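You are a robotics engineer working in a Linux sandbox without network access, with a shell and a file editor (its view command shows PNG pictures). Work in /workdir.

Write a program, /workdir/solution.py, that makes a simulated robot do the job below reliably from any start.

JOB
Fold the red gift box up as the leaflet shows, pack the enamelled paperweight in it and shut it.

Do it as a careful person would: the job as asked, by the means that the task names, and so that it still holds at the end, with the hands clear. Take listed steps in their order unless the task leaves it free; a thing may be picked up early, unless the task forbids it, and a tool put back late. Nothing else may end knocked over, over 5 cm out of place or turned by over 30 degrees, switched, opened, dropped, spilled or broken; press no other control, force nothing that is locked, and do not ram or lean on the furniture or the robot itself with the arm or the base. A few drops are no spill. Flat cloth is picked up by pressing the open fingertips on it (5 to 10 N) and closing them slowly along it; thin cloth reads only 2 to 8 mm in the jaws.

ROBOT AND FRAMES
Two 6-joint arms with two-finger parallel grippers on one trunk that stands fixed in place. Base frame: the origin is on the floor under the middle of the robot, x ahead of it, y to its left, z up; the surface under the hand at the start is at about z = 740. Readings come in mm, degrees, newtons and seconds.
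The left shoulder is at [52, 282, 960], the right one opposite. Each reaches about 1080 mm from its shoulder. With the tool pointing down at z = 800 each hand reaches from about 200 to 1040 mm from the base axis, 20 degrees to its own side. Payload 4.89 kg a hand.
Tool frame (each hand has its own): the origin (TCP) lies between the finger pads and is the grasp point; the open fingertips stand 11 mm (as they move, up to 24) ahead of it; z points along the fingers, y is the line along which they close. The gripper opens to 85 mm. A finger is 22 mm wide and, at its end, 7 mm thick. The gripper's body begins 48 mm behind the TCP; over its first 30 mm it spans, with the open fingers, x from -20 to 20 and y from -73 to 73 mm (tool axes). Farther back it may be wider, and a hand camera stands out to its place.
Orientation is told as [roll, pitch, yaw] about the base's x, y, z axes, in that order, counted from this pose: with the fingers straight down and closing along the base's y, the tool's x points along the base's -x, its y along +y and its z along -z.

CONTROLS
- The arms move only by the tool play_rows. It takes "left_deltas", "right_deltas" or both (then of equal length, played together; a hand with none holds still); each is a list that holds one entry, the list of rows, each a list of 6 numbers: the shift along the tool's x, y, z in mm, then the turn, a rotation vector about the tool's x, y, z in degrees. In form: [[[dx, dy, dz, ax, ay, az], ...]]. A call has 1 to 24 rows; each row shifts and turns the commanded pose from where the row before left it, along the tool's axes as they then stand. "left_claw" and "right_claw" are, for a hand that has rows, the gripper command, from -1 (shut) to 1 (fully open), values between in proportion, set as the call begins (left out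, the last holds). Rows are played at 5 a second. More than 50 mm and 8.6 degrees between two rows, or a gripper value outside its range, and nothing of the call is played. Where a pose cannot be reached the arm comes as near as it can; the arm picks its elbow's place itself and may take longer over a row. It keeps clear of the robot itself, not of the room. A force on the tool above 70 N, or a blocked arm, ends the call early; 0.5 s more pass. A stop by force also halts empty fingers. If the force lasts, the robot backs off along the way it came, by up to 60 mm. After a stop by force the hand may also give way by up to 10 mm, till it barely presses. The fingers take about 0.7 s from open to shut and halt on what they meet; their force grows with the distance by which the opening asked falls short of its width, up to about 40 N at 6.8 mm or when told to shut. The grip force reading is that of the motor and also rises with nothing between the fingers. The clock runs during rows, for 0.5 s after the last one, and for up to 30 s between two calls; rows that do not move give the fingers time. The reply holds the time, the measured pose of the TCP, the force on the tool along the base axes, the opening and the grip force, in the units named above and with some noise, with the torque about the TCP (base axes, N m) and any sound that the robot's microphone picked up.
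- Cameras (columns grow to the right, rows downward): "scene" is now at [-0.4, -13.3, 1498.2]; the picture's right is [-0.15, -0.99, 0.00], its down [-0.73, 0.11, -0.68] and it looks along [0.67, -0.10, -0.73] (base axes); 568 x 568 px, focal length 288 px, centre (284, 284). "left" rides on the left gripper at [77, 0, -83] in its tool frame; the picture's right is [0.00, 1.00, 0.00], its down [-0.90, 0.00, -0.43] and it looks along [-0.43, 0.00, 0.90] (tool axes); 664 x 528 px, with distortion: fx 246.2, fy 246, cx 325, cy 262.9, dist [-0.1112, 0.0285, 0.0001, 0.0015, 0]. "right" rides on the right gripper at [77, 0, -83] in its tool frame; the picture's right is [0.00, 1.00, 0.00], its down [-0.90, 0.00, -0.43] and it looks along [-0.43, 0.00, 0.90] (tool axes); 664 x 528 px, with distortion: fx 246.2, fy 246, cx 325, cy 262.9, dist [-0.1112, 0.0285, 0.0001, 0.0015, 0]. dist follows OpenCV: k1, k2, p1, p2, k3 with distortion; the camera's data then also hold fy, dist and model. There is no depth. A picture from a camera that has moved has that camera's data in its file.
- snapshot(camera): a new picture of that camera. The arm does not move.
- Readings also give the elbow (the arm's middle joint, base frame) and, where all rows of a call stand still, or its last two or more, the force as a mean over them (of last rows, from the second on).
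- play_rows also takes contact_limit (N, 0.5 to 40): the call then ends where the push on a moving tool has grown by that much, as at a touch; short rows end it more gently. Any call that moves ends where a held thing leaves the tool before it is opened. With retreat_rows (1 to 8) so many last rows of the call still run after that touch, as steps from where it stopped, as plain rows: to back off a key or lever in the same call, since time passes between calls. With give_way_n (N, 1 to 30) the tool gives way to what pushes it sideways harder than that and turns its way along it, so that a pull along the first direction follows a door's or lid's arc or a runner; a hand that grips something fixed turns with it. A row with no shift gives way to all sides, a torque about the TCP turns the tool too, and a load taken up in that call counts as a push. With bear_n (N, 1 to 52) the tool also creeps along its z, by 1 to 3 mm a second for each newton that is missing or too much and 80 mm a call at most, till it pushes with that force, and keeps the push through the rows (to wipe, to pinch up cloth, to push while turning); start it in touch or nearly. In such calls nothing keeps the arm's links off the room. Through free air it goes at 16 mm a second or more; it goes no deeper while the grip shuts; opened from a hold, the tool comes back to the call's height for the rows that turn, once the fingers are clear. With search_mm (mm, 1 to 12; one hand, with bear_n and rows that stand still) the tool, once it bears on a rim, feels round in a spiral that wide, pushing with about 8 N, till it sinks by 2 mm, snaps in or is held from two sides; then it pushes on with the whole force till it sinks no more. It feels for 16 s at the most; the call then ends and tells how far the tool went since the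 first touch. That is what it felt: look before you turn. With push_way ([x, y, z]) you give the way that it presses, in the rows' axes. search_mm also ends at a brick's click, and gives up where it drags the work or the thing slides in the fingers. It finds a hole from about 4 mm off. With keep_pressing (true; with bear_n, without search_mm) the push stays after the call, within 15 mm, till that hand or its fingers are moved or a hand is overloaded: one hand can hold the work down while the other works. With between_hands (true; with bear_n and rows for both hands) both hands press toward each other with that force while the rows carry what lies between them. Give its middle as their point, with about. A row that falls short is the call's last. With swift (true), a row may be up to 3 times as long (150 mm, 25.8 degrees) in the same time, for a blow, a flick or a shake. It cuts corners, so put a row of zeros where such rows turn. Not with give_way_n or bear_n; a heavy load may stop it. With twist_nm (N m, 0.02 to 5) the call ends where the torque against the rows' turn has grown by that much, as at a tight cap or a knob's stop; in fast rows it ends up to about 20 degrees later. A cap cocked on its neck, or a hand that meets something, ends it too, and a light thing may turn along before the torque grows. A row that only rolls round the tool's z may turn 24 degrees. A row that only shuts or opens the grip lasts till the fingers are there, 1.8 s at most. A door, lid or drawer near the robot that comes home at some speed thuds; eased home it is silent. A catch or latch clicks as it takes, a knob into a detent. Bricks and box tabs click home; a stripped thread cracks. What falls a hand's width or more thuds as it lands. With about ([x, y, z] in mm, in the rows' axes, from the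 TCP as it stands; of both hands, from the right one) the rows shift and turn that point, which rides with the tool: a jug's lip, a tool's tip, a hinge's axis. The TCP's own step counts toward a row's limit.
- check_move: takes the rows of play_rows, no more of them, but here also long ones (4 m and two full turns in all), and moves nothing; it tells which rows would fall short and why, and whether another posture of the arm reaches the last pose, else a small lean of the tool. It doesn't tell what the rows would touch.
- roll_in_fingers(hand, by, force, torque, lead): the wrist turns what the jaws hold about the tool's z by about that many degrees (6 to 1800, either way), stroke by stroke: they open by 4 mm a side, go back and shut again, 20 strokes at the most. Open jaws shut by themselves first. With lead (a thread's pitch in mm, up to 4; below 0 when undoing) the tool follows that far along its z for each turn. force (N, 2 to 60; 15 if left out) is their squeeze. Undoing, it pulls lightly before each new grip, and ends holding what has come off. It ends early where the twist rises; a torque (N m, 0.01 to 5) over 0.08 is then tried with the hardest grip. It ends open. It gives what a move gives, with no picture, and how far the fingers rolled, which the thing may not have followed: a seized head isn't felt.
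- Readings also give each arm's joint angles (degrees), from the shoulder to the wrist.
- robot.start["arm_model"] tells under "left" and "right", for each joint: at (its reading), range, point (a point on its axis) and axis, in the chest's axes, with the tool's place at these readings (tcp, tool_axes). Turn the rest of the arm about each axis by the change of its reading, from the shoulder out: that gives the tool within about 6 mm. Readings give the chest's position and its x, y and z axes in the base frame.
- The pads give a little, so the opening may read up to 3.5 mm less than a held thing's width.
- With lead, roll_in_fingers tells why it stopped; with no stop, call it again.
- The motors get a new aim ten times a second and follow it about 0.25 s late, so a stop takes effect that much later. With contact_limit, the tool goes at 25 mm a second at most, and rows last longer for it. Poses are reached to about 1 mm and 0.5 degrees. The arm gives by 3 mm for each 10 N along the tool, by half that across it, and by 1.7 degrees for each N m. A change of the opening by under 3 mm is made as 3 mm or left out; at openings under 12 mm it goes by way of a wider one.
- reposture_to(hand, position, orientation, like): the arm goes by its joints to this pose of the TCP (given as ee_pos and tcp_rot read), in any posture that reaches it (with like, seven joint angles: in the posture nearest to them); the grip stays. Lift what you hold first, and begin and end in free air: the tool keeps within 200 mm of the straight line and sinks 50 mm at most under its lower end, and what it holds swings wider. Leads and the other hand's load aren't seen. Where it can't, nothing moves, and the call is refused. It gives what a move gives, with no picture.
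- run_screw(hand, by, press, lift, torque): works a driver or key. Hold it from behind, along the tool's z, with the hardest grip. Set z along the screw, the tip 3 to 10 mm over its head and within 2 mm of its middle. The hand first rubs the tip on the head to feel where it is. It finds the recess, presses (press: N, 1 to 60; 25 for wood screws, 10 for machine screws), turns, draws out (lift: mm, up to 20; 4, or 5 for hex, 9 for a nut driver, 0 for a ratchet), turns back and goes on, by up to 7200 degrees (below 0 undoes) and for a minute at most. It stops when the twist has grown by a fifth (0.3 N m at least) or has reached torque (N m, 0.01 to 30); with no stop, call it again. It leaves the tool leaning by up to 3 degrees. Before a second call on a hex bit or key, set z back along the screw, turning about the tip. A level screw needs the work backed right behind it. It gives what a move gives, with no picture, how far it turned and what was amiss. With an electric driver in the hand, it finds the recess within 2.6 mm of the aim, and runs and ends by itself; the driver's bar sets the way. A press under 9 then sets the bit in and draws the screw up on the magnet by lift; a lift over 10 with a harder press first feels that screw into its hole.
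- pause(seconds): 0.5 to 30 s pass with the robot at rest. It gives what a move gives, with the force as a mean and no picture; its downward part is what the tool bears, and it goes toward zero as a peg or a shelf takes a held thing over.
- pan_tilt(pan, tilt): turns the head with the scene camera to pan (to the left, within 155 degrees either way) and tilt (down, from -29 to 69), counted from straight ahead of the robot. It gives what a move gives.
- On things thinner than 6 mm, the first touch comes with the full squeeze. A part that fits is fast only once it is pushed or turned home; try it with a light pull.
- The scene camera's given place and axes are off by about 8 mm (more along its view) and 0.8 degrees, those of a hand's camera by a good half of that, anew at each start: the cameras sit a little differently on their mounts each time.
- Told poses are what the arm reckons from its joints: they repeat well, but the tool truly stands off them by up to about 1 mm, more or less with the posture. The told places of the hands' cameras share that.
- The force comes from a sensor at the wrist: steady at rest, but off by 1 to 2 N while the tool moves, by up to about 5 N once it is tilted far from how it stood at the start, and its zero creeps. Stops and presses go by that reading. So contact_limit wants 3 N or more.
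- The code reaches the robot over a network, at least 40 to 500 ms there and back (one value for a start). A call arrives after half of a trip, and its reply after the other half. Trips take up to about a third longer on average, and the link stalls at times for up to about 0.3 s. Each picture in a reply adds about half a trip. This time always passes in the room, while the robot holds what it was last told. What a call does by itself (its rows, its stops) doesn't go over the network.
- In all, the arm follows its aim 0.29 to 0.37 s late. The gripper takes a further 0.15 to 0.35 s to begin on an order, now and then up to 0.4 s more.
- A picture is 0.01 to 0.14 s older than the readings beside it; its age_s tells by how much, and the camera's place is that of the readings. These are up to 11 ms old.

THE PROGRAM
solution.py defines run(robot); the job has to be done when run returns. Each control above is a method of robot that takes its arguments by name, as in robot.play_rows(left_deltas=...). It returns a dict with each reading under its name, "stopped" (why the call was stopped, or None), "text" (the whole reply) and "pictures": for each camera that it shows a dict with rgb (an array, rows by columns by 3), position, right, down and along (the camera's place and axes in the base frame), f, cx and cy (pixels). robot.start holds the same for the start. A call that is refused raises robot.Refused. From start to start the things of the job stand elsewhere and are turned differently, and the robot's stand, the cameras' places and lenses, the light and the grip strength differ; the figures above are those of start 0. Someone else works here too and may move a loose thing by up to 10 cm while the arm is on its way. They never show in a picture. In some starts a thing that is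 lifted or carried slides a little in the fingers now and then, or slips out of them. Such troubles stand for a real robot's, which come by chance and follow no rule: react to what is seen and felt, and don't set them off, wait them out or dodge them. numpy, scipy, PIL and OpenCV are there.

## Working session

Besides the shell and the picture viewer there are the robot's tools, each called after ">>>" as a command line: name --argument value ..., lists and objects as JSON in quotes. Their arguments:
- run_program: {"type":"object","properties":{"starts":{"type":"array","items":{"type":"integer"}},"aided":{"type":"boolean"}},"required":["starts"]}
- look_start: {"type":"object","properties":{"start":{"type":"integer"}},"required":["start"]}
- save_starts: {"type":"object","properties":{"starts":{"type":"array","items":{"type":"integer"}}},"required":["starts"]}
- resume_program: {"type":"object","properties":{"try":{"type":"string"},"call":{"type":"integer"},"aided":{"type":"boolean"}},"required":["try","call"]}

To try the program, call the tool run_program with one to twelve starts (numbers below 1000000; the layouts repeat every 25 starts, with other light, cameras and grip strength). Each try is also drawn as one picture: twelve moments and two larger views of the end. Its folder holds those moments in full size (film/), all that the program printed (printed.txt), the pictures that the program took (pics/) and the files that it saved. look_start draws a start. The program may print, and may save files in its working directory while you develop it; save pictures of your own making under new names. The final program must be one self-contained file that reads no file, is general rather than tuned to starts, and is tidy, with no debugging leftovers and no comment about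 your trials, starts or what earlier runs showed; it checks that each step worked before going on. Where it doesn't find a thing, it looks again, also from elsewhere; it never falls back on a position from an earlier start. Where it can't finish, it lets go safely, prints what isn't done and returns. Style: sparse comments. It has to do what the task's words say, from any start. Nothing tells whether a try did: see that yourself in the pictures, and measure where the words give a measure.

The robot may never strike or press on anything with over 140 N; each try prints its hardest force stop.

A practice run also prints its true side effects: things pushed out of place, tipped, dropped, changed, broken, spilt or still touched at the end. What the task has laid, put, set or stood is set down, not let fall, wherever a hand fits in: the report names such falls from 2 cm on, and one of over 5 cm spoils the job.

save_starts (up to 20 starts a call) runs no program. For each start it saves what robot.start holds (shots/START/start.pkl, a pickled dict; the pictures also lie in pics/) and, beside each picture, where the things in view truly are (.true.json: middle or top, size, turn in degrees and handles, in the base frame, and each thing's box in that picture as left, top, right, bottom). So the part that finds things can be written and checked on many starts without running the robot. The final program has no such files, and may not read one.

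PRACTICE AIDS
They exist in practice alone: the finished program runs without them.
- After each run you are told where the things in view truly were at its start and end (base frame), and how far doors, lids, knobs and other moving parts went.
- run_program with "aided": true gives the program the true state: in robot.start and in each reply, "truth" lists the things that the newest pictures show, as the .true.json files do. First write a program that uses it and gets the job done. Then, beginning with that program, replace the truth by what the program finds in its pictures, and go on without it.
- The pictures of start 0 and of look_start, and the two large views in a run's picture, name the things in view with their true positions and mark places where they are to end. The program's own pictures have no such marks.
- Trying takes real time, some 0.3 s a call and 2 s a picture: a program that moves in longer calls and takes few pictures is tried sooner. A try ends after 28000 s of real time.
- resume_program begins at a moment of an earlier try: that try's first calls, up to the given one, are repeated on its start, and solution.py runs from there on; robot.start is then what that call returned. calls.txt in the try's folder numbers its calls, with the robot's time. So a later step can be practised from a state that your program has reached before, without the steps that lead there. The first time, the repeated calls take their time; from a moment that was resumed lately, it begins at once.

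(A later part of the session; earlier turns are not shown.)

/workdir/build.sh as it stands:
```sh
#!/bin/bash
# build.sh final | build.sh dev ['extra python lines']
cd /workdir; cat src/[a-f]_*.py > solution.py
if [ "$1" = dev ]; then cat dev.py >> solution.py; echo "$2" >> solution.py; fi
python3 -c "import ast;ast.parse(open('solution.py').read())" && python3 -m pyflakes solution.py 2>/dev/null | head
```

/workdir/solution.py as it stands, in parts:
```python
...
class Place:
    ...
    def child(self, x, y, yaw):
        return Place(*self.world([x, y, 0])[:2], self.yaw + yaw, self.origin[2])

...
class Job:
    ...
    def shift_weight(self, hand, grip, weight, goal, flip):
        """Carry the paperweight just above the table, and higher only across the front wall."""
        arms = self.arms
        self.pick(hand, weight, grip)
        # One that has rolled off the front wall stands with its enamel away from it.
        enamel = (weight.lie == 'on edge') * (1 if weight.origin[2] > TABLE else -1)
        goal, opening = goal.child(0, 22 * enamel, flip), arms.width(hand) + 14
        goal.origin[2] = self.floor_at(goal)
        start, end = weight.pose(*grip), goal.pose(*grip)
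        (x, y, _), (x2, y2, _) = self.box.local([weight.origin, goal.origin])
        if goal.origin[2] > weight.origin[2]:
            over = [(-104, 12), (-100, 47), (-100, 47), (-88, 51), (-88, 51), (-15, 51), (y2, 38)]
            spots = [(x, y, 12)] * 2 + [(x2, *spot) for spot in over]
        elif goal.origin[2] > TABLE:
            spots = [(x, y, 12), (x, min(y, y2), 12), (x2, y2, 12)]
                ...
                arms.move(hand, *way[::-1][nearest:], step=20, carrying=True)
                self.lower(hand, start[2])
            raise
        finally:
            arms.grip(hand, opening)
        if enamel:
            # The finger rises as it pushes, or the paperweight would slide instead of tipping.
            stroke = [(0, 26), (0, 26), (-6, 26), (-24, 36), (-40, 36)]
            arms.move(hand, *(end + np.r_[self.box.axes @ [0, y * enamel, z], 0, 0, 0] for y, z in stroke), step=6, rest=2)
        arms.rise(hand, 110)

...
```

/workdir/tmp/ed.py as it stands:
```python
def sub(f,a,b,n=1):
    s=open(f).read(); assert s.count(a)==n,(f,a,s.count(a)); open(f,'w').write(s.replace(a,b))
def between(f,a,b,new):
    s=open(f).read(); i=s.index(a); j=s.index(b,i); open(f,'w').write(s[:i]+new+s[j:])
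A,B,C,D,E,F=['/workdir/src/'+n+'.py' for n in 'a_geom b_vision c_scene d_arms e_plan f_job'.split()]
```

```bash
cd /workdir; cat runs/110_start185/log.txt
```

```text
      @2 r [ -0.  -39.5 180.3] F[-0.4 -0.2  0.2] w75 fw=89 wt=84 iw=96 bw=43 fl=57 s+=89 fe+=90 be+=91 w+=85 s-=90 fe-=90 be-=90 w-=94 pw[687.  23. 764.]
   weight right on edge 90 [690.  24.] (array([2.7, 1.5]), 2)
      @5 l [-248.9  399.5  200.1] F[-0.2  0.8  1.3] w85 
      @6 r [  1.8  -2.8 180.4] F[-0.6  0.3  0.2] w75 
      @7 r [  1.7  -2.9 130. ] F[-0.4 -0.2  1.2] w75 
   weight right on edge 90 [689.  23.] (array([1.8, 0.4]), 2)
      @9 r [ 0.9 -4.2 60.3] F[-0.6  0.2  0.9] w75 
   weight right on edge 90 [690.  22.] (array([ 2.8, -0.6]), -1)
      @11 r [ 1.5 -5.2 45. ] F[-0.5  0.4  0.7] w75 
   weight right on edge 90 [690.  22.] (array([ 2.8, -0.6]), -1)
      @13 r [ 2.  -4.3 47.8] F[-0.1  0.   0.4] w44 
      @14 r [ 2.  -4.3 47.9] F[-0.2  0.   0.6] w44 
      @15 r [ 2.5 -4.7  6.7] F[-0.4  0.5  0.6] w44 
      @16 r [ 2.4 -4.7  6.7] F[-0.9  0.5  1.2] w22 
      @17 r [ 0.3 22.8 15.8] F[-0.2 -0.1 -1.6] w22 pw[685.  50. 773.]
      @18 r [ 0.1 22.6  6.9] F[ 0.   0.4 -1.2] w22 pw[685.  50. 764.]
      @19 r [ 0.3 22.6  7.1] F[-0.3  0.8  0.6] w36 
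      @20 r [  0.3 -16.8  42.8] F[-1.1  0.3  0.1] w36 pw[686.  17. 754.]
      @21 r [ -0.8 -16.6 110.8] F[-0.9  0.1 -0.3] w36 
      @22 r [ -1.  -16.5 179.5] F[-0.2  0.6  0.1] w36 
      @23 r [  0.8 -40.1 180. ] F[-0.4 -0.1  0. ] w75 
   weight right upright 0 [689.  18.] (array([3.3, 1.4]), -1)
* pack [731.0-767] box[688.  27.]1 est  | true fw=89 wt=84 iw=96 bw=43 fl=57 s+=89 fe+=90 be+=91 w+=85 s-=90 fe-=90 be-=90 w-=94
     r3:126/0.96 d0 err[ 2.9 -1.2]0.2 bw+5 l-8 ; r24:127/0.98 d1 err[ 3.3 -1.2]0.3 bw+5 l-7
```

```bash
cd /workdir && python3 - <<'E'
import sys; sys.path.insert(0,'tmp')
from ed import *
sub(F,"goal.child(0, 22 * enamel, flip)","goal.child(0, 26 * enamel, flip)")
E
./build.sh dev "RESUME='/workdir/tmp/state185.pkl'; STOP_AFTER='pack'"; sed -i 's/\[0, y \* enamel, z\]/[0, (y-2) * enamel, z-3]/' solution.py; grep -n "y-2" solution.py
```

```text
1501:            arms.move(hand, *(end + np.r_[self.box.axes @ [0, (y-2) * enamel, z-3], 0, 0, 0] for y, z in stroke), step=6, rest=2)
```

>>> resume_program --try "108_start185" --call 403 --aided true

```text
start 185: the program ran to its end; ended at 767 s after 24 calls; force stops 0; side effects: none; picture: runs/111_start185/film.png
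truly, at the start (base frame, mm): red gift box middle [796.0, 23.0, 741.0], turned -21.0 degrees; enamelled paperweight middle [780.0, -273.0, 751.0], turned 131.0 degrees; red gift box inside top [797.0, 25.0, 743.0], turned -21.0 degrees; red gift box left front ear middle [662.0, -11.0, 741.0], turned to -0.0 degrees (shut 90.0, open 0.0); red gift box left back ear middle [719.0, 137.0, 741.0], turned to 0.0 degrees (shut 90.0, open 0.0); red gift box inner wall middle [750.0, -96.0, 741.0], turned to -0.0 degrees (shut 90.0, open 0.0); red gift box left side middle [691.0, 64.0, 741.0], turned to 0.0 degrees (shut 90.0, open 0.0); red gift box left lid wing middle [757.0, 204.0, 741.0], turned to 0.0 degrees (shut 90.0, open 0.0); red gift box wall top middle [759.0, -73.0, 741.0], turned to -0.0 degrees (shut 90.0, open 0.0); red gift box front wall middle [768.0, -50.0, 741.0], turned to -0.0 degrees (shut 90.0, open 0.0)
truly, at the end (base frame, mm): red gift box middle [685.0, 29.0, 741.0], turned 1.0 degrees; enamelled paperweight middle [684.0, 16.0, 754.0], turned -179.0 degrees; red gift box inside top [685.0, 30.0, 743.0], turned 1.0 degrees; red gift box wall top middle [686.0, -25.0, 785.0], turned to 83.5 degrees (shut 90.0, open 0.0); red gift box inner wall middle [686.0, -21.0, 764.0], turned to 95.5 degrees (shut 90.0, open 0.0); red gift box front wall middle [686.0, -28.0, 763.0], turned to 89.3 degrees (shut 90.0, open 0.0); red gift box right side middle [777.0, 30.0, 763.0], turned to 88.7 degrees (shut 90.0, open 0.0); red gift box left side middle [593.0, 27.0, 763.0], turned to 90.2 degrees (shut 90.0, open 0.0); red gift box right back ear middle [751.0, 82.0, 763.0], turned to 91.4 degrees (shut 90.0, open 0.0); red gift box left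 back ear middle [617.0, 81.0, 763.0], turned to 89.9 degrees (shut 90.0, open 0.0); red gift box lid middle [682.0, 154.0, 806.0], turned to 0.6 degrees (shut 90.0, open 0.0); red gift box right lid wing middle [771.0, 147.0, 819.0], turned to 85.4 degrees (shut 90.0, open 0.0); red gift box lid flap middle [682.0, 188.0, 858.0], turned to 56.8 degrees (shut 90.0, open 0.0); red gift box back wall middle [683.0, 101.0, 756.0], turned to 42.8 degrees (shut 90.0, open 0.0); red gift box left lid wing middle [597.0, 144.0, 819.0], turned to 94.1 degrees (shut 90.0, open 0.0); box leaflet middle [1077.0, 95.0, 873.0], turned -85.0 degrees
truly, parts that move: red gift box left front ear turns from 90 (shut) to 0 (open) degrees: -0 at the start, -0 to 89.6 on the way, 89.5 at the end; red gift box left back ear turns from 90 (shut) to 0 (open) degrees: 0 at the start, 0 to 89.9 on the way, 89.9 at the end; red gift box inner wall turns from 90 (shut) to 0 (open) degrees: -0 at the start, -0 to 95.5 on the way, 95.5 at the end; red gift box left side turns from 90 (shut) to 0 (open) degrees: 0 at the start, 0 to 90.2 on the way, 90.2 at the end; red gift box left lid wing turns from 90 (shut) to 0 (open) degrees: 0 at the start, 0 to 94.1 on the way, 94.1 at the end; red gift box wall top turns from 90 (shut) to 0 (open) degrees: -0 at the start, -0 to 83.5 on the way, 83.5 at the end; red gift box front wall turns from 90 (shut) to 0 (open) degrees: -0 at the start, -0 to 89.3 on the way, 89.3 at the end; red gift box lid flap turns from 90 (shut) to 0 (open) degrees: 56.8 at the start, 56.8 to 56.8 on the way, 56.8 at the end

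fw=89 wt=84 iw=96 bw=43 fl=57 s+=89 be+=91 w+=85 s-=90 fe-=90 be-=90 w-=94
```

```bash
cd /workdir; tail -9 runs/111_start185/log.txt; ./build.sh dev "RESUME='/workdir/tmp/state185.pkl'; STOP_AFTER='pack'"; sed -i 's/\[0, y \* enamel, z\]/[0, (y+2) * enamel, z+2]/' solution.py
```

```text
      @18 r [ 0.1 26.6  7.4] F[-0.3  0.2 -1.4] w22 pw[685.  54. 764.]
      @19 r [-0.5 26.7  7.5] F[-0.1  0.6  0.7] w36 
      @20 r [ -0.5 -14.8  40.2] F[0.  0.4 0.4] w36 pw[684.  16. 754.]
      @21 r [ -0.7 -14.7 110.8] F[-0.8 -0.5  0.4] w36 
      @22 r [ -0.8 -14.6 179.8] F[-0.7  0.1  0.7] w36 
      @23 r [  0.4 -39.5 179.3] F[-0.6  0.2  0.7] w75 
   weight right upright 0 [688.  17.] (array([3.9, 1.1]), -1)
* pack [731.0-767] box[688.  27.]1 est  | true fw=89 wt=84 iw=96 bw=43 fl=57 s+=89 be+=91 w+=85 s-=90 fe-=90 be-=90 w-=94
     r3:127/0.98 d1 err[ 2.7 -1.2]0.2 bw+5 l-7 ; r24:127/0.98 d0 err[ 2.9 -1.5]0.2 bw+5 l-8
```

>>> resume_program --try "108_start185" --call 403 --aided true

```text
start 185: the program ran to its end; ended at 768 s after 24 calls; force stops 0; side effects: none; picture: runs/112_start185/film.png
truly, at the start (base frame, mm): red gift box middle [796.0, 23.0, 741.0], turned -21.0 degrees; enamelled paperweight middle [780.0, -273.0, 751.0], turned 131.0 degrees; red gift box inside top [797.0, 25.0, 743.0], turned -21.0 degrees; red gift box left front ear middle [662.0, -11.0, 741.0], turned to -0.0 degrees (shut 90.0, open 0.0); red gift box left back ear middle [719.0, 137.0, 741.0], turned to 0.0 degrees (shut 90.0, open 0.0); red gift box inner wall middle [750.0, -96.0, 741.0], turned to -0.0 degrees (shut 90.0, open 0.0); red gift box left side middle [691.0, 64.0, 741.0], turned to 0.0 degrees (shut 90.0, open 0.0); red gift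 box left lid wing middle [757.0, 204.0, 741.0], turned to 0.0 degrees (shut 90.0, open 0.0); red gift box wall top middle [759.0, -73.0, 741.0], turned to -0.0 degrees (shut 90.0, open 0.0); red gift box front wall middle [768.0, -50.0, 741.0], turned to -0.0 degrees (shut 90.0, open 0.0)
truly, at the end (base frame, mm): red gift box middle [685.0, 29.0, 741.0], turned 1.0 degrees; enamelled paperweight middle [685.0, 21.0, 754.0], turned -179.0 degrees; red gift box inside top [685.0, 30.0, 743.0], turned 1.0 degrees; red gift box wall top middle [686.0, -25.0, 785.0], turned to 83.5 degrees (shut 90.0, open 0.0); red gift box inner wall middle [686.0, -21.0, 764.0], turned to 95.5 degrees (shut 90.0, open 0.0); red gift box front wall middle [686.0, -28.0, 763.0], turned to 89.3 degrees (shut 90.0, open 0.0); red gift box right side middle [777.0, 30.0, 763.0], turned to 88.7 degrees (shut 90.0, open 0.0); red gift box left side middle [593.0, 27.0, 763.0], turned to 90.2 degrees (shut 90.0, open 0.0); red gift box right back ear middle [751.0, 82.0, 763.0], turned to 91.4 degrees (shut 90.0, open 0.0); red gift box left back ear middle [617.0, 81.0, 763.0], turned to 89.9 degrees (shut 90.0, open 0.0); red gift box lid middle [682.0, 154.0, 806.0], turned to 0.6 degrees (shut 90.0, open 0.0); red gift box lid flap middle [682.0, 188.0, 858.0], turned to 56.8 degrees (shut 90.0, open 0.0); red gift box right lid wing middle [771.0, 147.0, 819.0], turned to 85.4 degrees (shut 90.0, open 0.0); red gift box back wall middle [683.0, 101.0, 756.0], turned to 42.8 degrees (shut 90.0, open 0.0); red gift box left lid wing middle [597.0, 144.0, 819.0], turned to 94.1 degrees (shut 90.0, open 0.0); box leaflet middle [1077.0, 95.0, 873.0], turned -85.0 degrees
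truly, parts that move: red gift box left front ear turns from 90 (shut) to 0 (open) degrees: -0 at the start, -0 to 89.6 on the way, 89.5 at the end; red gift box left back ear turns from 90 (shut) to 0 (open) degrees: 0 at the start, 0 to 89.9 on the way, 89.9 at the end; red gift box inner wall turns from 90 (shut) to 0 (open) degrees: -0 at the start, -0 to 95.5 on the way, 95.5 at the end; red gift box left side turns from 90 (shut) to 0 (open) degrees: 0 at the start, 0 to 90.2 on the way, 90.2 at the end; red gift box left lid wing turns from 90 (shut) to 0 (open) degrees: 0 at the start, 0 to 94.1 on the way, 94.1 at the end; red gift box wall top turns from 90 (shut) to 0 (open) degrees: -0 at the start, -0 to 83.5 on the way, 83.5 at the end; red gift box front wall turns from 90 (shut) to 0 (open) degrees: -0 at the start, -0 to 89.3 on the way, 89.3 at the end; red gift box lid flap turns from 90 (shut) to 0 (open) degrees: 56.8 at the start, 56.8 to 56.8 on the way, 56.8 at the end

fw=89 wt=84 iw=96 bw=43 fl=57 s+=89 be+=91 w+=85 s-=90 fe-=90 be-=90 w-=94
```

```bash
cd /workdir; tail -9 runs/112_start185/log.txt; ./build.sh dev "RESUME='/workdir/tmp/state185.pkl'"
```

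```text
      @18 r [ 0.4 27.9  6.3] F[-0.4  0.  -1.3] w22 pw[685.  55. 764.]
      @19 r [ 0.4 27.9  6.5] F[-0.4 -0.2  0.2] w36 
      @20 r [ -0.1 -11.3  45.1] F[-0.9  0.3  0.1] w36 pw[685.  21. 754.]
      @21 r [ -0.5 -11.5 109.5] F[-1.   0.2 -0.1] w36 
      @22 r [ -0.4 -11.4 180.2] F[-0.2  0.4 -0.2] w36 
      @23 r [  0.5 -40.3 180. ] F[-0.7 -0.5  0. ] w75 
   weight right upright 0 [689.  22.] (array([3.9, 1.3]), -1)
* pack [731.0-767] box[688.  27.]1 est  | true fw=89 wt=84 iw=96 bw=43 fl=57 s+=89 be+=91 w+=85 s-=90 fe-=90 be-=90 w-=94
     r3:125/0.97 d0 err[ 2.8 -1.2]0.2 bw+5 l-7 ; r24:126/0.97 d0 err[ 3.  -1.4]0.2 bw+5 l-7
```

>>> resume_program --try "108_start185" --call 488 --aided true

```text
start 185: the program ran to its end; ended at 962 s after 61 calls; force stops 0; side effects: none; picture: runs/113_start185/film.png
truly, at the start (base frame, mm): red gift box middle [796.0, 23.0, 741.0], turned -21.0 degrees; enamelled paperweight middle [780.0, -273.0, 751.0], turned 131.0 degrees; red gift box inside top [797.0, 25.0, 743.0], turned -21.0 degrees; red gift box left front ear middle [662.0, -11.0, 741.0], turned to -0.0 degrees (shut 90.0, open 0.0); red gift box left back ear middle [719.0, 137.0, 741.0], turned to 0.0 degrees (shut 90.0, open 0.0); red gift box inner wall middle [750.0, -96.0, 741.0], turned to -0.0 degrees (shut 90.0, open 0.0); red gift box left side middle [691.0, 64.0, 741.0], turned to 0.0 degrees (shut 90.0, open 0.0); red gift box left lid wing middle [757.0, 204.0, 741.0], turned to 0.0 degrees (shut 90.0, open 0.0); red gift box wall top middle [759.0, -73.0, 741.0], turned to -0.0 degrees (shut 90.0, open 0.0); red gift box front wall middle [768.0, -50.0, 741.0], turned to -0.0 degrees (shut 90.0, open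 0.0)
truly, at the end (base frame, mm): 
truly, parts that move: red gift box left front ear turns from 90 (shut) to 0 (open) degrees: -0 at the start, -0 to 89.6 on the way, 89.5 at the end; red gift box left back ear turns from 90 (shut) to 0 (open) degrees: 0 at the start, 0 to 90.2 on the way, 89.3 at the end; red gift box inner wall turns from 90 (shut) to 0 (open) degrees: -0 at the start, -0 to 96.4 on the way, 94.8 at the end; red gift box left side turns from 90 (shut) to 0 (open) degrees: 0 at the start, 0 to 90.2 on the way, 90.2 at the end; red gift box left lid wing turns from 90 (shut) to 0 (open) degrees: 0 at the start, 0 to 94.1 on the way, 92.9 at the end; red gift box wall top turns from 90 (shut) to 0 (open) degrees: -0 at the start, -0 to 84.5 on the way, 84.2 at the end; red gift box front wall turns from 90 (shut) to 0 (open) degrees: -0 at the start, -0 to 89.8 on the way, 89.3 at the end; red gift box lid flap turns from 90 (shut) to 0 (open) degrees: 56.8 at the start, 56.8 to 111.8 on the way, 87.1 at the end

fw=89 wt=84 iw=95 bw=87 l=92 fl=87 s+=89 be+=89 w+=87 s-=90 fe-=90 be-=89 w-=93
```

```bash
cd /workdir; cat runs/113_start185/log.txt | cut -c1-170
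```

```text
      @2 r [  1.6 -41.  179.6] F[-0.5  0.2  0.5] w75 fw=89 wt=84 iw=95 bw=43 fl=57 s+=89 be+=91 w+=85 s-=90 be-=90 w-=94 pw[686.   1. 754.] LEAF[1077.   95.  873.]-85
   weight right upright 0 [689.   1.] (array([2.7, 0.2]), -1)
      @4 r [  1.1 -17.1 180.8] F[ 0.2 -0.2  0.1] w0 
      @6 r [  1.7 -17.   60.4] F[-0.4  0.4  0.2] w0 
      @7 r [  2.1 -17.   30.2] F[ 0.1 -0.   0.3] w0 
      @8 r [  0.9 -17.2  24.6] F[-0.4  1.6  3.1] w0 
      @9 r [ 1.  10.2 24.7] F[ 0.2 -1.5  2.9] w0 pw[685.  19. 754.]
      @11 r [  0.5  11.2 180.1] F[-0.6  0.   0.2] w0 
      @12 r [  0.1 -40.6 179.8] F[-0.7  0.8  0.1] w75 
   weight right upright 0 [688.  20.] (array([3.4, 1.3]), 0)
* pack [857.8-876] box[687.  24.]1 est  | true fw=89 wt=84 iw=95 bw=43 fl=57 s+=89 be+=91 w+=85 s-=90 be-=90 w-=94
     r3:126/0.98 d4 err[ 2.4 -1.3]0.2 bw+5 l-8 ; r13:126/0.98 d0 err[ 2.4 -1.6]0.2 bw+5 l-7
      @15 r [ -0.  -57.9 180.2] F[-0.6 -0.3  1.3] w0 
      @18 r [ -0.  -58.   59.7] F[-0.2 -0.3  2.1] w0 
      @19 r [  0.  -58.1  55.5] F[-0.3 -0.7  1.3] w0 
      @20 r [  0.1 -58.   49.5] F[ 0.1 -1.2  1.7] w0 
      @21 r [  0.3 -58.4  43.3] F[-3.9 -2.4 17.4] w0 
      @22 r [  0.6 -58.8  43. ] F[-1.  -1.3 24.2] w0 
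      @24 l [  0.6 231.4 179.8] F[-0.5 -0.4  0.5] w0 
      @27 l [ -0.2 195.6  50.5] F[-0.1 -0.5  0.3] w61 fe-=90
      @29 l [ 0.6 31.9 68.1] F[0.4 0.9 1.4] w61 bw=91 l=46
      @30 r [ -1.3 -69.5  51. ] F[ 0.2 -0.8  0.9] w0 l=43 pw[686.  13. 754.]
      @31 r [ -0.1 -96.5  64.6] F[0.  0.1 0.9] w0 
      @32 l [ 1.1 31.7 51.2] F[-0.1 -0.3  3.2] w61 l=55
      @33 r [ -0.3 -55.3  48.6] F[ 1.1 -5.7  0.7] w0 l=52 fl=96
      @34 l [ 1.  32.4 35.7] F[-0.5  1.3  7.4] w62 bw=86 l=76 fl=112
      @35 r [ -0.5 -72.3  87.6] F[-0.  -0.3  0.7] w0 l=79 fl=93
      @36 r [ -0.  -60.9 104.5] F[-0.3  0.1 -0.2] w0 
      @38 l [ 1.1 31.7 31.3] F[ 0.1 -0.9  5. ] w61 l=83 be+=89 w+=87
      @39 r [ -0.4 -39.   91.4] F[-0.1 -0.4  0.9] w0 
      @40 r [ -0.2 -36.9  48.6] F[-0.1 -0.9  2.5] w0 l=92 fl=87
      @41 r [ -0.3 -80.4 129.6] F[-0.8 -0.1  0.8] w0 
      @42 l [ 1.1 39.8 37.2] F[ 0.4 -0.9  0.3] w61 
      @44 l [  0.1 147.5 143.4] F[ 0.3 -1.4  0.3] w61 
      @45 l [  0.2 147.6 179.8] F[ 0.7 -0.6  0.2] w61 
      @47 r [ -0.2 -80.3 180.1] F[0.1 0.4 0.6] w0 
      @49 l [-252.9  336.1  200.8] F[ 0.4 -0.1  0.6] w61 
      @51 r [-70.2 -39.9 180. ] F[-0.1 -0.3  0.6] w85 
      @54 r [-261.9 -241.5  199.6] F[ 0.5 -0.2  0.3] w85 
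      @56 l [  0.1 230.  179. ] F[-0.2 -1.3  0.3] w85 
* shut [875.5-955] box[687.  18.]1 est bw=89 l=88 | true fw=89 wt=84 iw=95 bw=87 l=92 fl=87 s+=89 be+=89 w+=87 s-=90 fe-=90 be-=89 w-=93
     r16:138/0.96 d2 err[ 2.4 -1. ]-0.6 bw+1 l-4 ; l25:116/0.98 d2 err[1.  0.2]-0.3 bw-4 l+5 ; r52:88/0.98 d9 err[ 3.1 -2.3]0.1 bw+3 l-2 ; l57:188/1.00 d2 err[ 1.7 -1.4]-
```

```bash
cd /workdir && ./build.sh dev "
def _stop(self,name): raise SystemExit
Job.fold_side=_stop"
```

```text
(no output)
```

>>> run_program --starts '[217,196]' --aided true

```text
start 217: the program ran to its end; ended at 80 s after 54 calls; force stops 0; side effects: none; picture: runs/114_start217/film.png
truly, at the start (base frame, mm): red gift box middle [361.0, 124.0, 741.0], turned -38.0 degrees; enamelled paperweight middle [399.0, -149.0, 751.0], turned 18.0 degrees; red gift box inside top [362.0, 125.0, 743.0], turned -38.0 degrees; red gift box lid flap middle [497.0, 296.0, 741.0], turned to 0.0 degrees (shut 90.0, open 0.0); red gift box lid middle [455.0, 243.0, 741.0], turned to -0.0 degrees (shut 90.0, open 0.0); red gift box left lid wing middle [376.0, 308.0, 741.0], turned to 0.0 degrees (shut 90.0, open 0.0); red gift box right lid wing middle [536.0, 181.0, 741.0], turned to 0.0 degrees (shut 90.0, open 0.0); red gift box back wall middle [409.0, 185.0, 741.0], turned to -0.0 degrees (shut 90.0, open 0.0); box leaflet middle [703.0, 72.0, 873.0], turned -75.0 degrees; red gift box left back ear middle [320.0, 255.0, 741.0], turned to 0.0 degrees (shut 90.0, open 0.0); red gift box right back ear middle [497.0, 115.0, 741.0], turned to 0.0 degrees (shut 90.0, open 0.0); red gift box left side middle [272.0, 194.0, 741.0], turned to 0.0 degrees (shut 90.0, open 0.0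); red gift box right side middle [449.0, 54.0, 741.0], turned to 0.0 degrees (shut 90.0, open 0.0); red gift box right front ear middle [399.0, -9.0, 741.0], turned to -0.0 degrees (shut 90.0, open 0.0); red gift box front wall middle [312.0, 63.0, 741.0], turned to -0.0 degrees (shut 90.0, open 0.0)
truly, at the end (base frame, mm): red gift box middle [360.0, 99.0, 741.0], turned -37.0 degrees; enamelled paperweight middle [399.0, -149.0, 751.0], turned 18.0 degrees; red gift box inside top [361.0, 100.0, 743.0], turned -37.0 degrees; red gift box back wall middle [407.0, 161.0, 742.0], turned to 0.0 degrees (shut 90.0, open 0.0); red gift box front wall middle [313.0, 36.0, 742.0], turned to 0.1 degrees (shut 90.0, open 0.0); red gift box right side middle [451.0, 31.0, 742.0], turned to 0.1 degrees (shut 90.0, open 0.0); red gift box wall top middle [298.0, 16.0, 742.0], turned to -0.0 degrees (shut 90.0, open 0.0); red gift box right back ear middle [497.0, 93.0, 742.0], turned to 0.1 degrees (shut 90.0, open 0.0); red gift box left side middle [270.0, 167.0, 742.0], turned to 0.1 degrees (shut 90.0, open 0.0); red gift box right front ear middle [402.0, -33.0, 742.0], turned to -0.0 degrees (shut 90.0, open 0.0); red gift box lid middle [451.0, 220.0, 742.0], turned to -0.1 degrees (shut 90.0, open 0.0); red gift box inner wall middle [284.0, -3.0, 742.0], turned to -0.0 degrees (shut 90.0, open 0.0); red gift box left back ear middle [316.0, 228.0, 742.0], turned to 0.1 degrees (shut 90.0, open 0.0); red gift box left front ear middle [221.0, 102.0, 742.0], turned to -0.0 degrees (shut 90.0, open 0.0); red gift box right lid wing middle [534.0, 160.0, 742.0], turned to 0.1 degrees (shut 90.0, open 0.0); red gift box left lid wing middle [370.0, 283.0, 742.0], turned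 to 0.1 degrees (shut 90.0, open 0.0)
truly, parts that move: red gift box lid flap turns from 90 (shut) to 0 (open) degrees: 0 at the start, 0 to 0 on the way, 0 at the end; red gift box lid turns from 90 (shut) to 0 (open) degrees: -0 at the start, -0.1 to -0 on the way, -0.1 at the end; red gift box left lid wing turns from 90 (shut) to 0 (open) degrees: 0 at the start, 0 to 0.1 on the way, 0.1 at the end; red gift box right lid wing turns from 90 (shut) to 0 (open) degrees: 0 at the start, 0 to 0.1 on the way, 0.1 at the end; red gift box back wall turns from 90 (shut) to 0 (open) degrees: -0 at the start, -0 to 0.1 on the way, 0 at the end; red gift box left back ear turns from 90 (shut) to 0 (open) degrees: 0 at the start, 0 to 0.1 on the way, 0.1 at the end; red gift box right back ear turns from 90 (shut) to 0 (open) degrees: 0 at the start, 0 to 0.1 on the way, 0.1 at the end; red gift box left side turns from 90 (shut) to 0 (open) degrees: 0 at the start, 0 to 0.1 on the way, 0.1 at the end

start 196: the program ran to its end; ended at 69 s after 44 calls; force stops 0; side effects: none; picture: runs/114_start196/film.png
truly, at the start (base frame, mm): red gift box middle [860.0, 49.0, 741.0], turned 129.0 degrees; enamelled paperweight middle [837.0, -333.0, 751.0], turned 128.0 degrees; red gift box inside top [859.0, 48.0, 743.0], turned 129.0 degrees; red gift box right back ear middle [729.0, 88.0, 741.0], turned to 0.0 degrees (shut 90.0, open 0.0); red gift box right side middle [789.0, 137.0, 741.0], turned to 0.0 degrees (shut 90.0, open 0.0); red gift box right lid wing middle [676.0, 32.0, 741.0], turned to 0.0 degrees (shut 90.0, open 0.0); red gift box right front ear middle [852.0, 187.0, 741.0], turned to -0.0 degrees (shut 90.0, open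 0.0); red gift box back wall middle [799.0, 0.0, 741.0], turned to -0.0 degrees (shut 90.0, open 0.0); red gift box lid middle [743.0, -46.0, 741.0], turned to -0.0 degrees (shut 90.0, open 0.0); red gift box lid flap middle [689.0, -89.0, 741.0], turned to 0.0 degrees (shut 90.0, open 0.0); red gift box front wall middle [921.0, 98.0, 741.0], turned to -0.0 degrees (shut 90.0, open 0.0); red gift box wall top middle [941.0, 114.0, 741.0], turned to -0.0 degrees (shut 90.0, open 0.0); red gift box inner wall middle [960.0, 129.0, 741.0], turned to -0.0 degrees (shut 90.0, open 0.0)
truly, at the end (base frame, mm): red gift box middle [819.0, 26.0, 742.0], turned 130.0 degrees; enamelled paperweight middle [837.0, -333.0, 751.0], turned 128.0 degrees; red gift box inside top [818.0, 25.0, 743.0], turned 130.0 degrees; red gift box back wall middle [759.0, -24.0, 742.0], turned to -0.0 degrees (shut 90.0, open 0.0); red gift box lid middle [703.0, -71.0, 742.0], turned to 0.1 degrees (shut 90.0, open 0.0); red gift box right back ear middle [688.0, 63.0, 742.0], turned to 0.1 degrees (shut 90.0, open 0.0); red gift box right lid wing middle [636.0, 6.0, 742.0], turned to 0.4 degrees (shut 90.0, open 0.0); red gift box right side middle [747.0, 113.0, 742.0], turned to 0.1 degrees (shut 90.0, open 0.0); red gift box lid flap middle [651.0, -115.0, 742.0], turned to -0.0 degrees (shut 90.0, open 0.0); red gift box left back ear middle [832.0, -111.0, 742.0], turned to 0.2 degrees (shut 90.0, open 0.0); red gift box left lid wing middle [767.0, -151.0, 742.0], turned to 0.1 degrees (shut 90.0, open 0.0); red gift box left side middle [892.0, -61.0, 742.0], turned to 0.2 degrees (shut 90.0, open 0.0); red gift box front wall middle [880.0, 76.0, 742.0], turned to -0.0 degrees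 (shut 90.0, open 0.0); red gift box right front ear middle [809.0, 164.0, 742.0], turned to -0.0 degrees (shut 90.0, open 0.0); red gift box wall top middle [899.0, 92.0, 742.0], turned to -0.0 degrees (shut 90.0, open 0.0); red gift box inner wall middle [917.0, 108.0, 742.0], turned to -0.0 degrees (shut 90.0, open 0.0)
truly, parts that move: red gift box right back ear turns from 90 (shut) to 0 (open) degrees: 0 at the start, 0 to 0.1 on the way, 0.1 at the end; red gift box right side turns from 90 (shut) to 0 (open) degrees: 0 at the start, 0 to 0.1 on the way, 0.1 at the end; red gift box right lid wing turns from 90 (shut) to 0 (open) degrees: 0 at the start, 0 to 0.4 on the way, 0.4 at the end; red gift box right front ear turns from 90 (shut) to 0 (open) degrees: -0 at the start, -0 to -0 on the way, -0 at the end; red gift box back wall turns from 90 (shut) to 0 (open) degrees: -0 at the start, -0 to -0 on the way, -0 at the end; red gift box lid turns from 90 (shut) to 0 (open) degrees: -0 at the start, -0 to 0.1 on the way, 0.1 at the end; red gift box lid flap turns from 90 (shut) to 0 (open) degrees: 0 at the start, 0 to 0 on the way, -0 at the end; red gift box front wall turns from 90 (shut) to 0 (open) degrees: -0 at the start, -0 to -0 on the way, -0 at the end
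```

```bash
cd /workdir; for s in 217 196; do sed -n '/slide/,$p' runs/114_start$s/log.txt | cut -c1-170 | head -30; done
```

```text
   slide [361. 124.]-38 -> [360.  90.]-38       @33 l [ 14.7  23.2 131. ] F[-0.3  0.3 -0.2] w0 
      @35 l [14.9 24.6 60. ] F[-0.2  0.1 -0.2] w0 
      @36 l [15.1 24.5 15.9] F[-0.6  0.3 -0.3] w0 
      @37 l [14.7 22.8  8.5] F[ 0.2  0.1 -0.1] w0 
      @38 l [14.7 23.   2.6] F[-4.2 -0.2 14.3] w0 
      @39 l [14.8 23.1  2.7] F[-1.5 -2.7 11.7] w0 
      @40 l [20.3 16.8  3.1] F[-0.1  0.3  0.4] w0 
      @42 l [ 19.5  17.1 129.6] F[-0.1  0.3 -0.2] w0 
got [363. 114.]-37
   slide [363. 114.]-37 -> [360. 100.]-37       @44 l [ 11.7  21.3 130.1] F[ 0.1  0.5 -0.3] w0 
      @46 l [11.4 21.6 60. ] F[-0.2  0.3  0.2] w0 
      @47 l [11.3 21.8 16.1] F[-0.5  0.3  0.3] w0 
      @48 l [11.4 21.7  9.2] F[-0.1  0.3 -0.2] w0 
      @49 l [10.9 21.7  2.6] F[-3.6 -0.2 15.6] w0 
      @50 l [11.  21.7  2.7] F[-2.7  0.2 12.7] w0 
      @51 l [22.   1.   2.6] F[-3.1  4.8 13.8] w0 
      @53 l [ 21.2  -0.3 126. ] F[ 0.3  0.3 -0.6] w0 
got [361.  98.]-37
* side- [47.6-80] box[361.  98.]-37 est  | true 
     l34:231/0.99 d1 err[1.  0.4]0.0 ; l43:233/1.00 d27 err[1.1 0.2]-0.1 ; l45:230/1.00 d0 err[0.8 0.2]-0.1 ; l54:228/1.00 d3 err[0.9 0.3]0.2
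   slide [860.  49.]129 -> [824.  30.]129       @34 l [  4.9  70.6 131.1] F[1.2 1.  0.2] w0 
      @36 l [ 5.3 68.2 59.7] F[0.3 0.8 0.2] w0 
      @37 l [ 4.5 67.9 15.5] F[1.  1.1 0.9] w0 
      @38 l [ 5.2 68.8  8.9] F[0.4 0.7 0.4] w0 
      @39 l [ 5.  68.7  7. ] F[ 3.8  2.3 13.5] w0 
      @40 l [ 5.  68.8  7. ] F[ 1.1  0.4 11.3] w0 
      @41 l [ 18.4 132.9   7. ] F[-0.6 -4.  11. ] w0 
      @43 l [ 18.9 134.4 123.6] F[ 0.6  0.7 -0.1] w0 
got [819.  26.]130
* side+ [47.9-69] box[819.  26.]130 est  | true 
     l35:209/0.99 d1 err[0.9 0.2]-0.1 ; l44:213/0.99 d9 err[0.4 0.4]-0.0
```

```bash
cd /workdir && ./build.sh final; grep -c "truth\|pickle" solution.py; rm -rf old/src_115; cp -r src old/src_115; cp solution.py old/solution_115.py; awk 'length>130' solution.py | wc -l
```

```text
0
0
```

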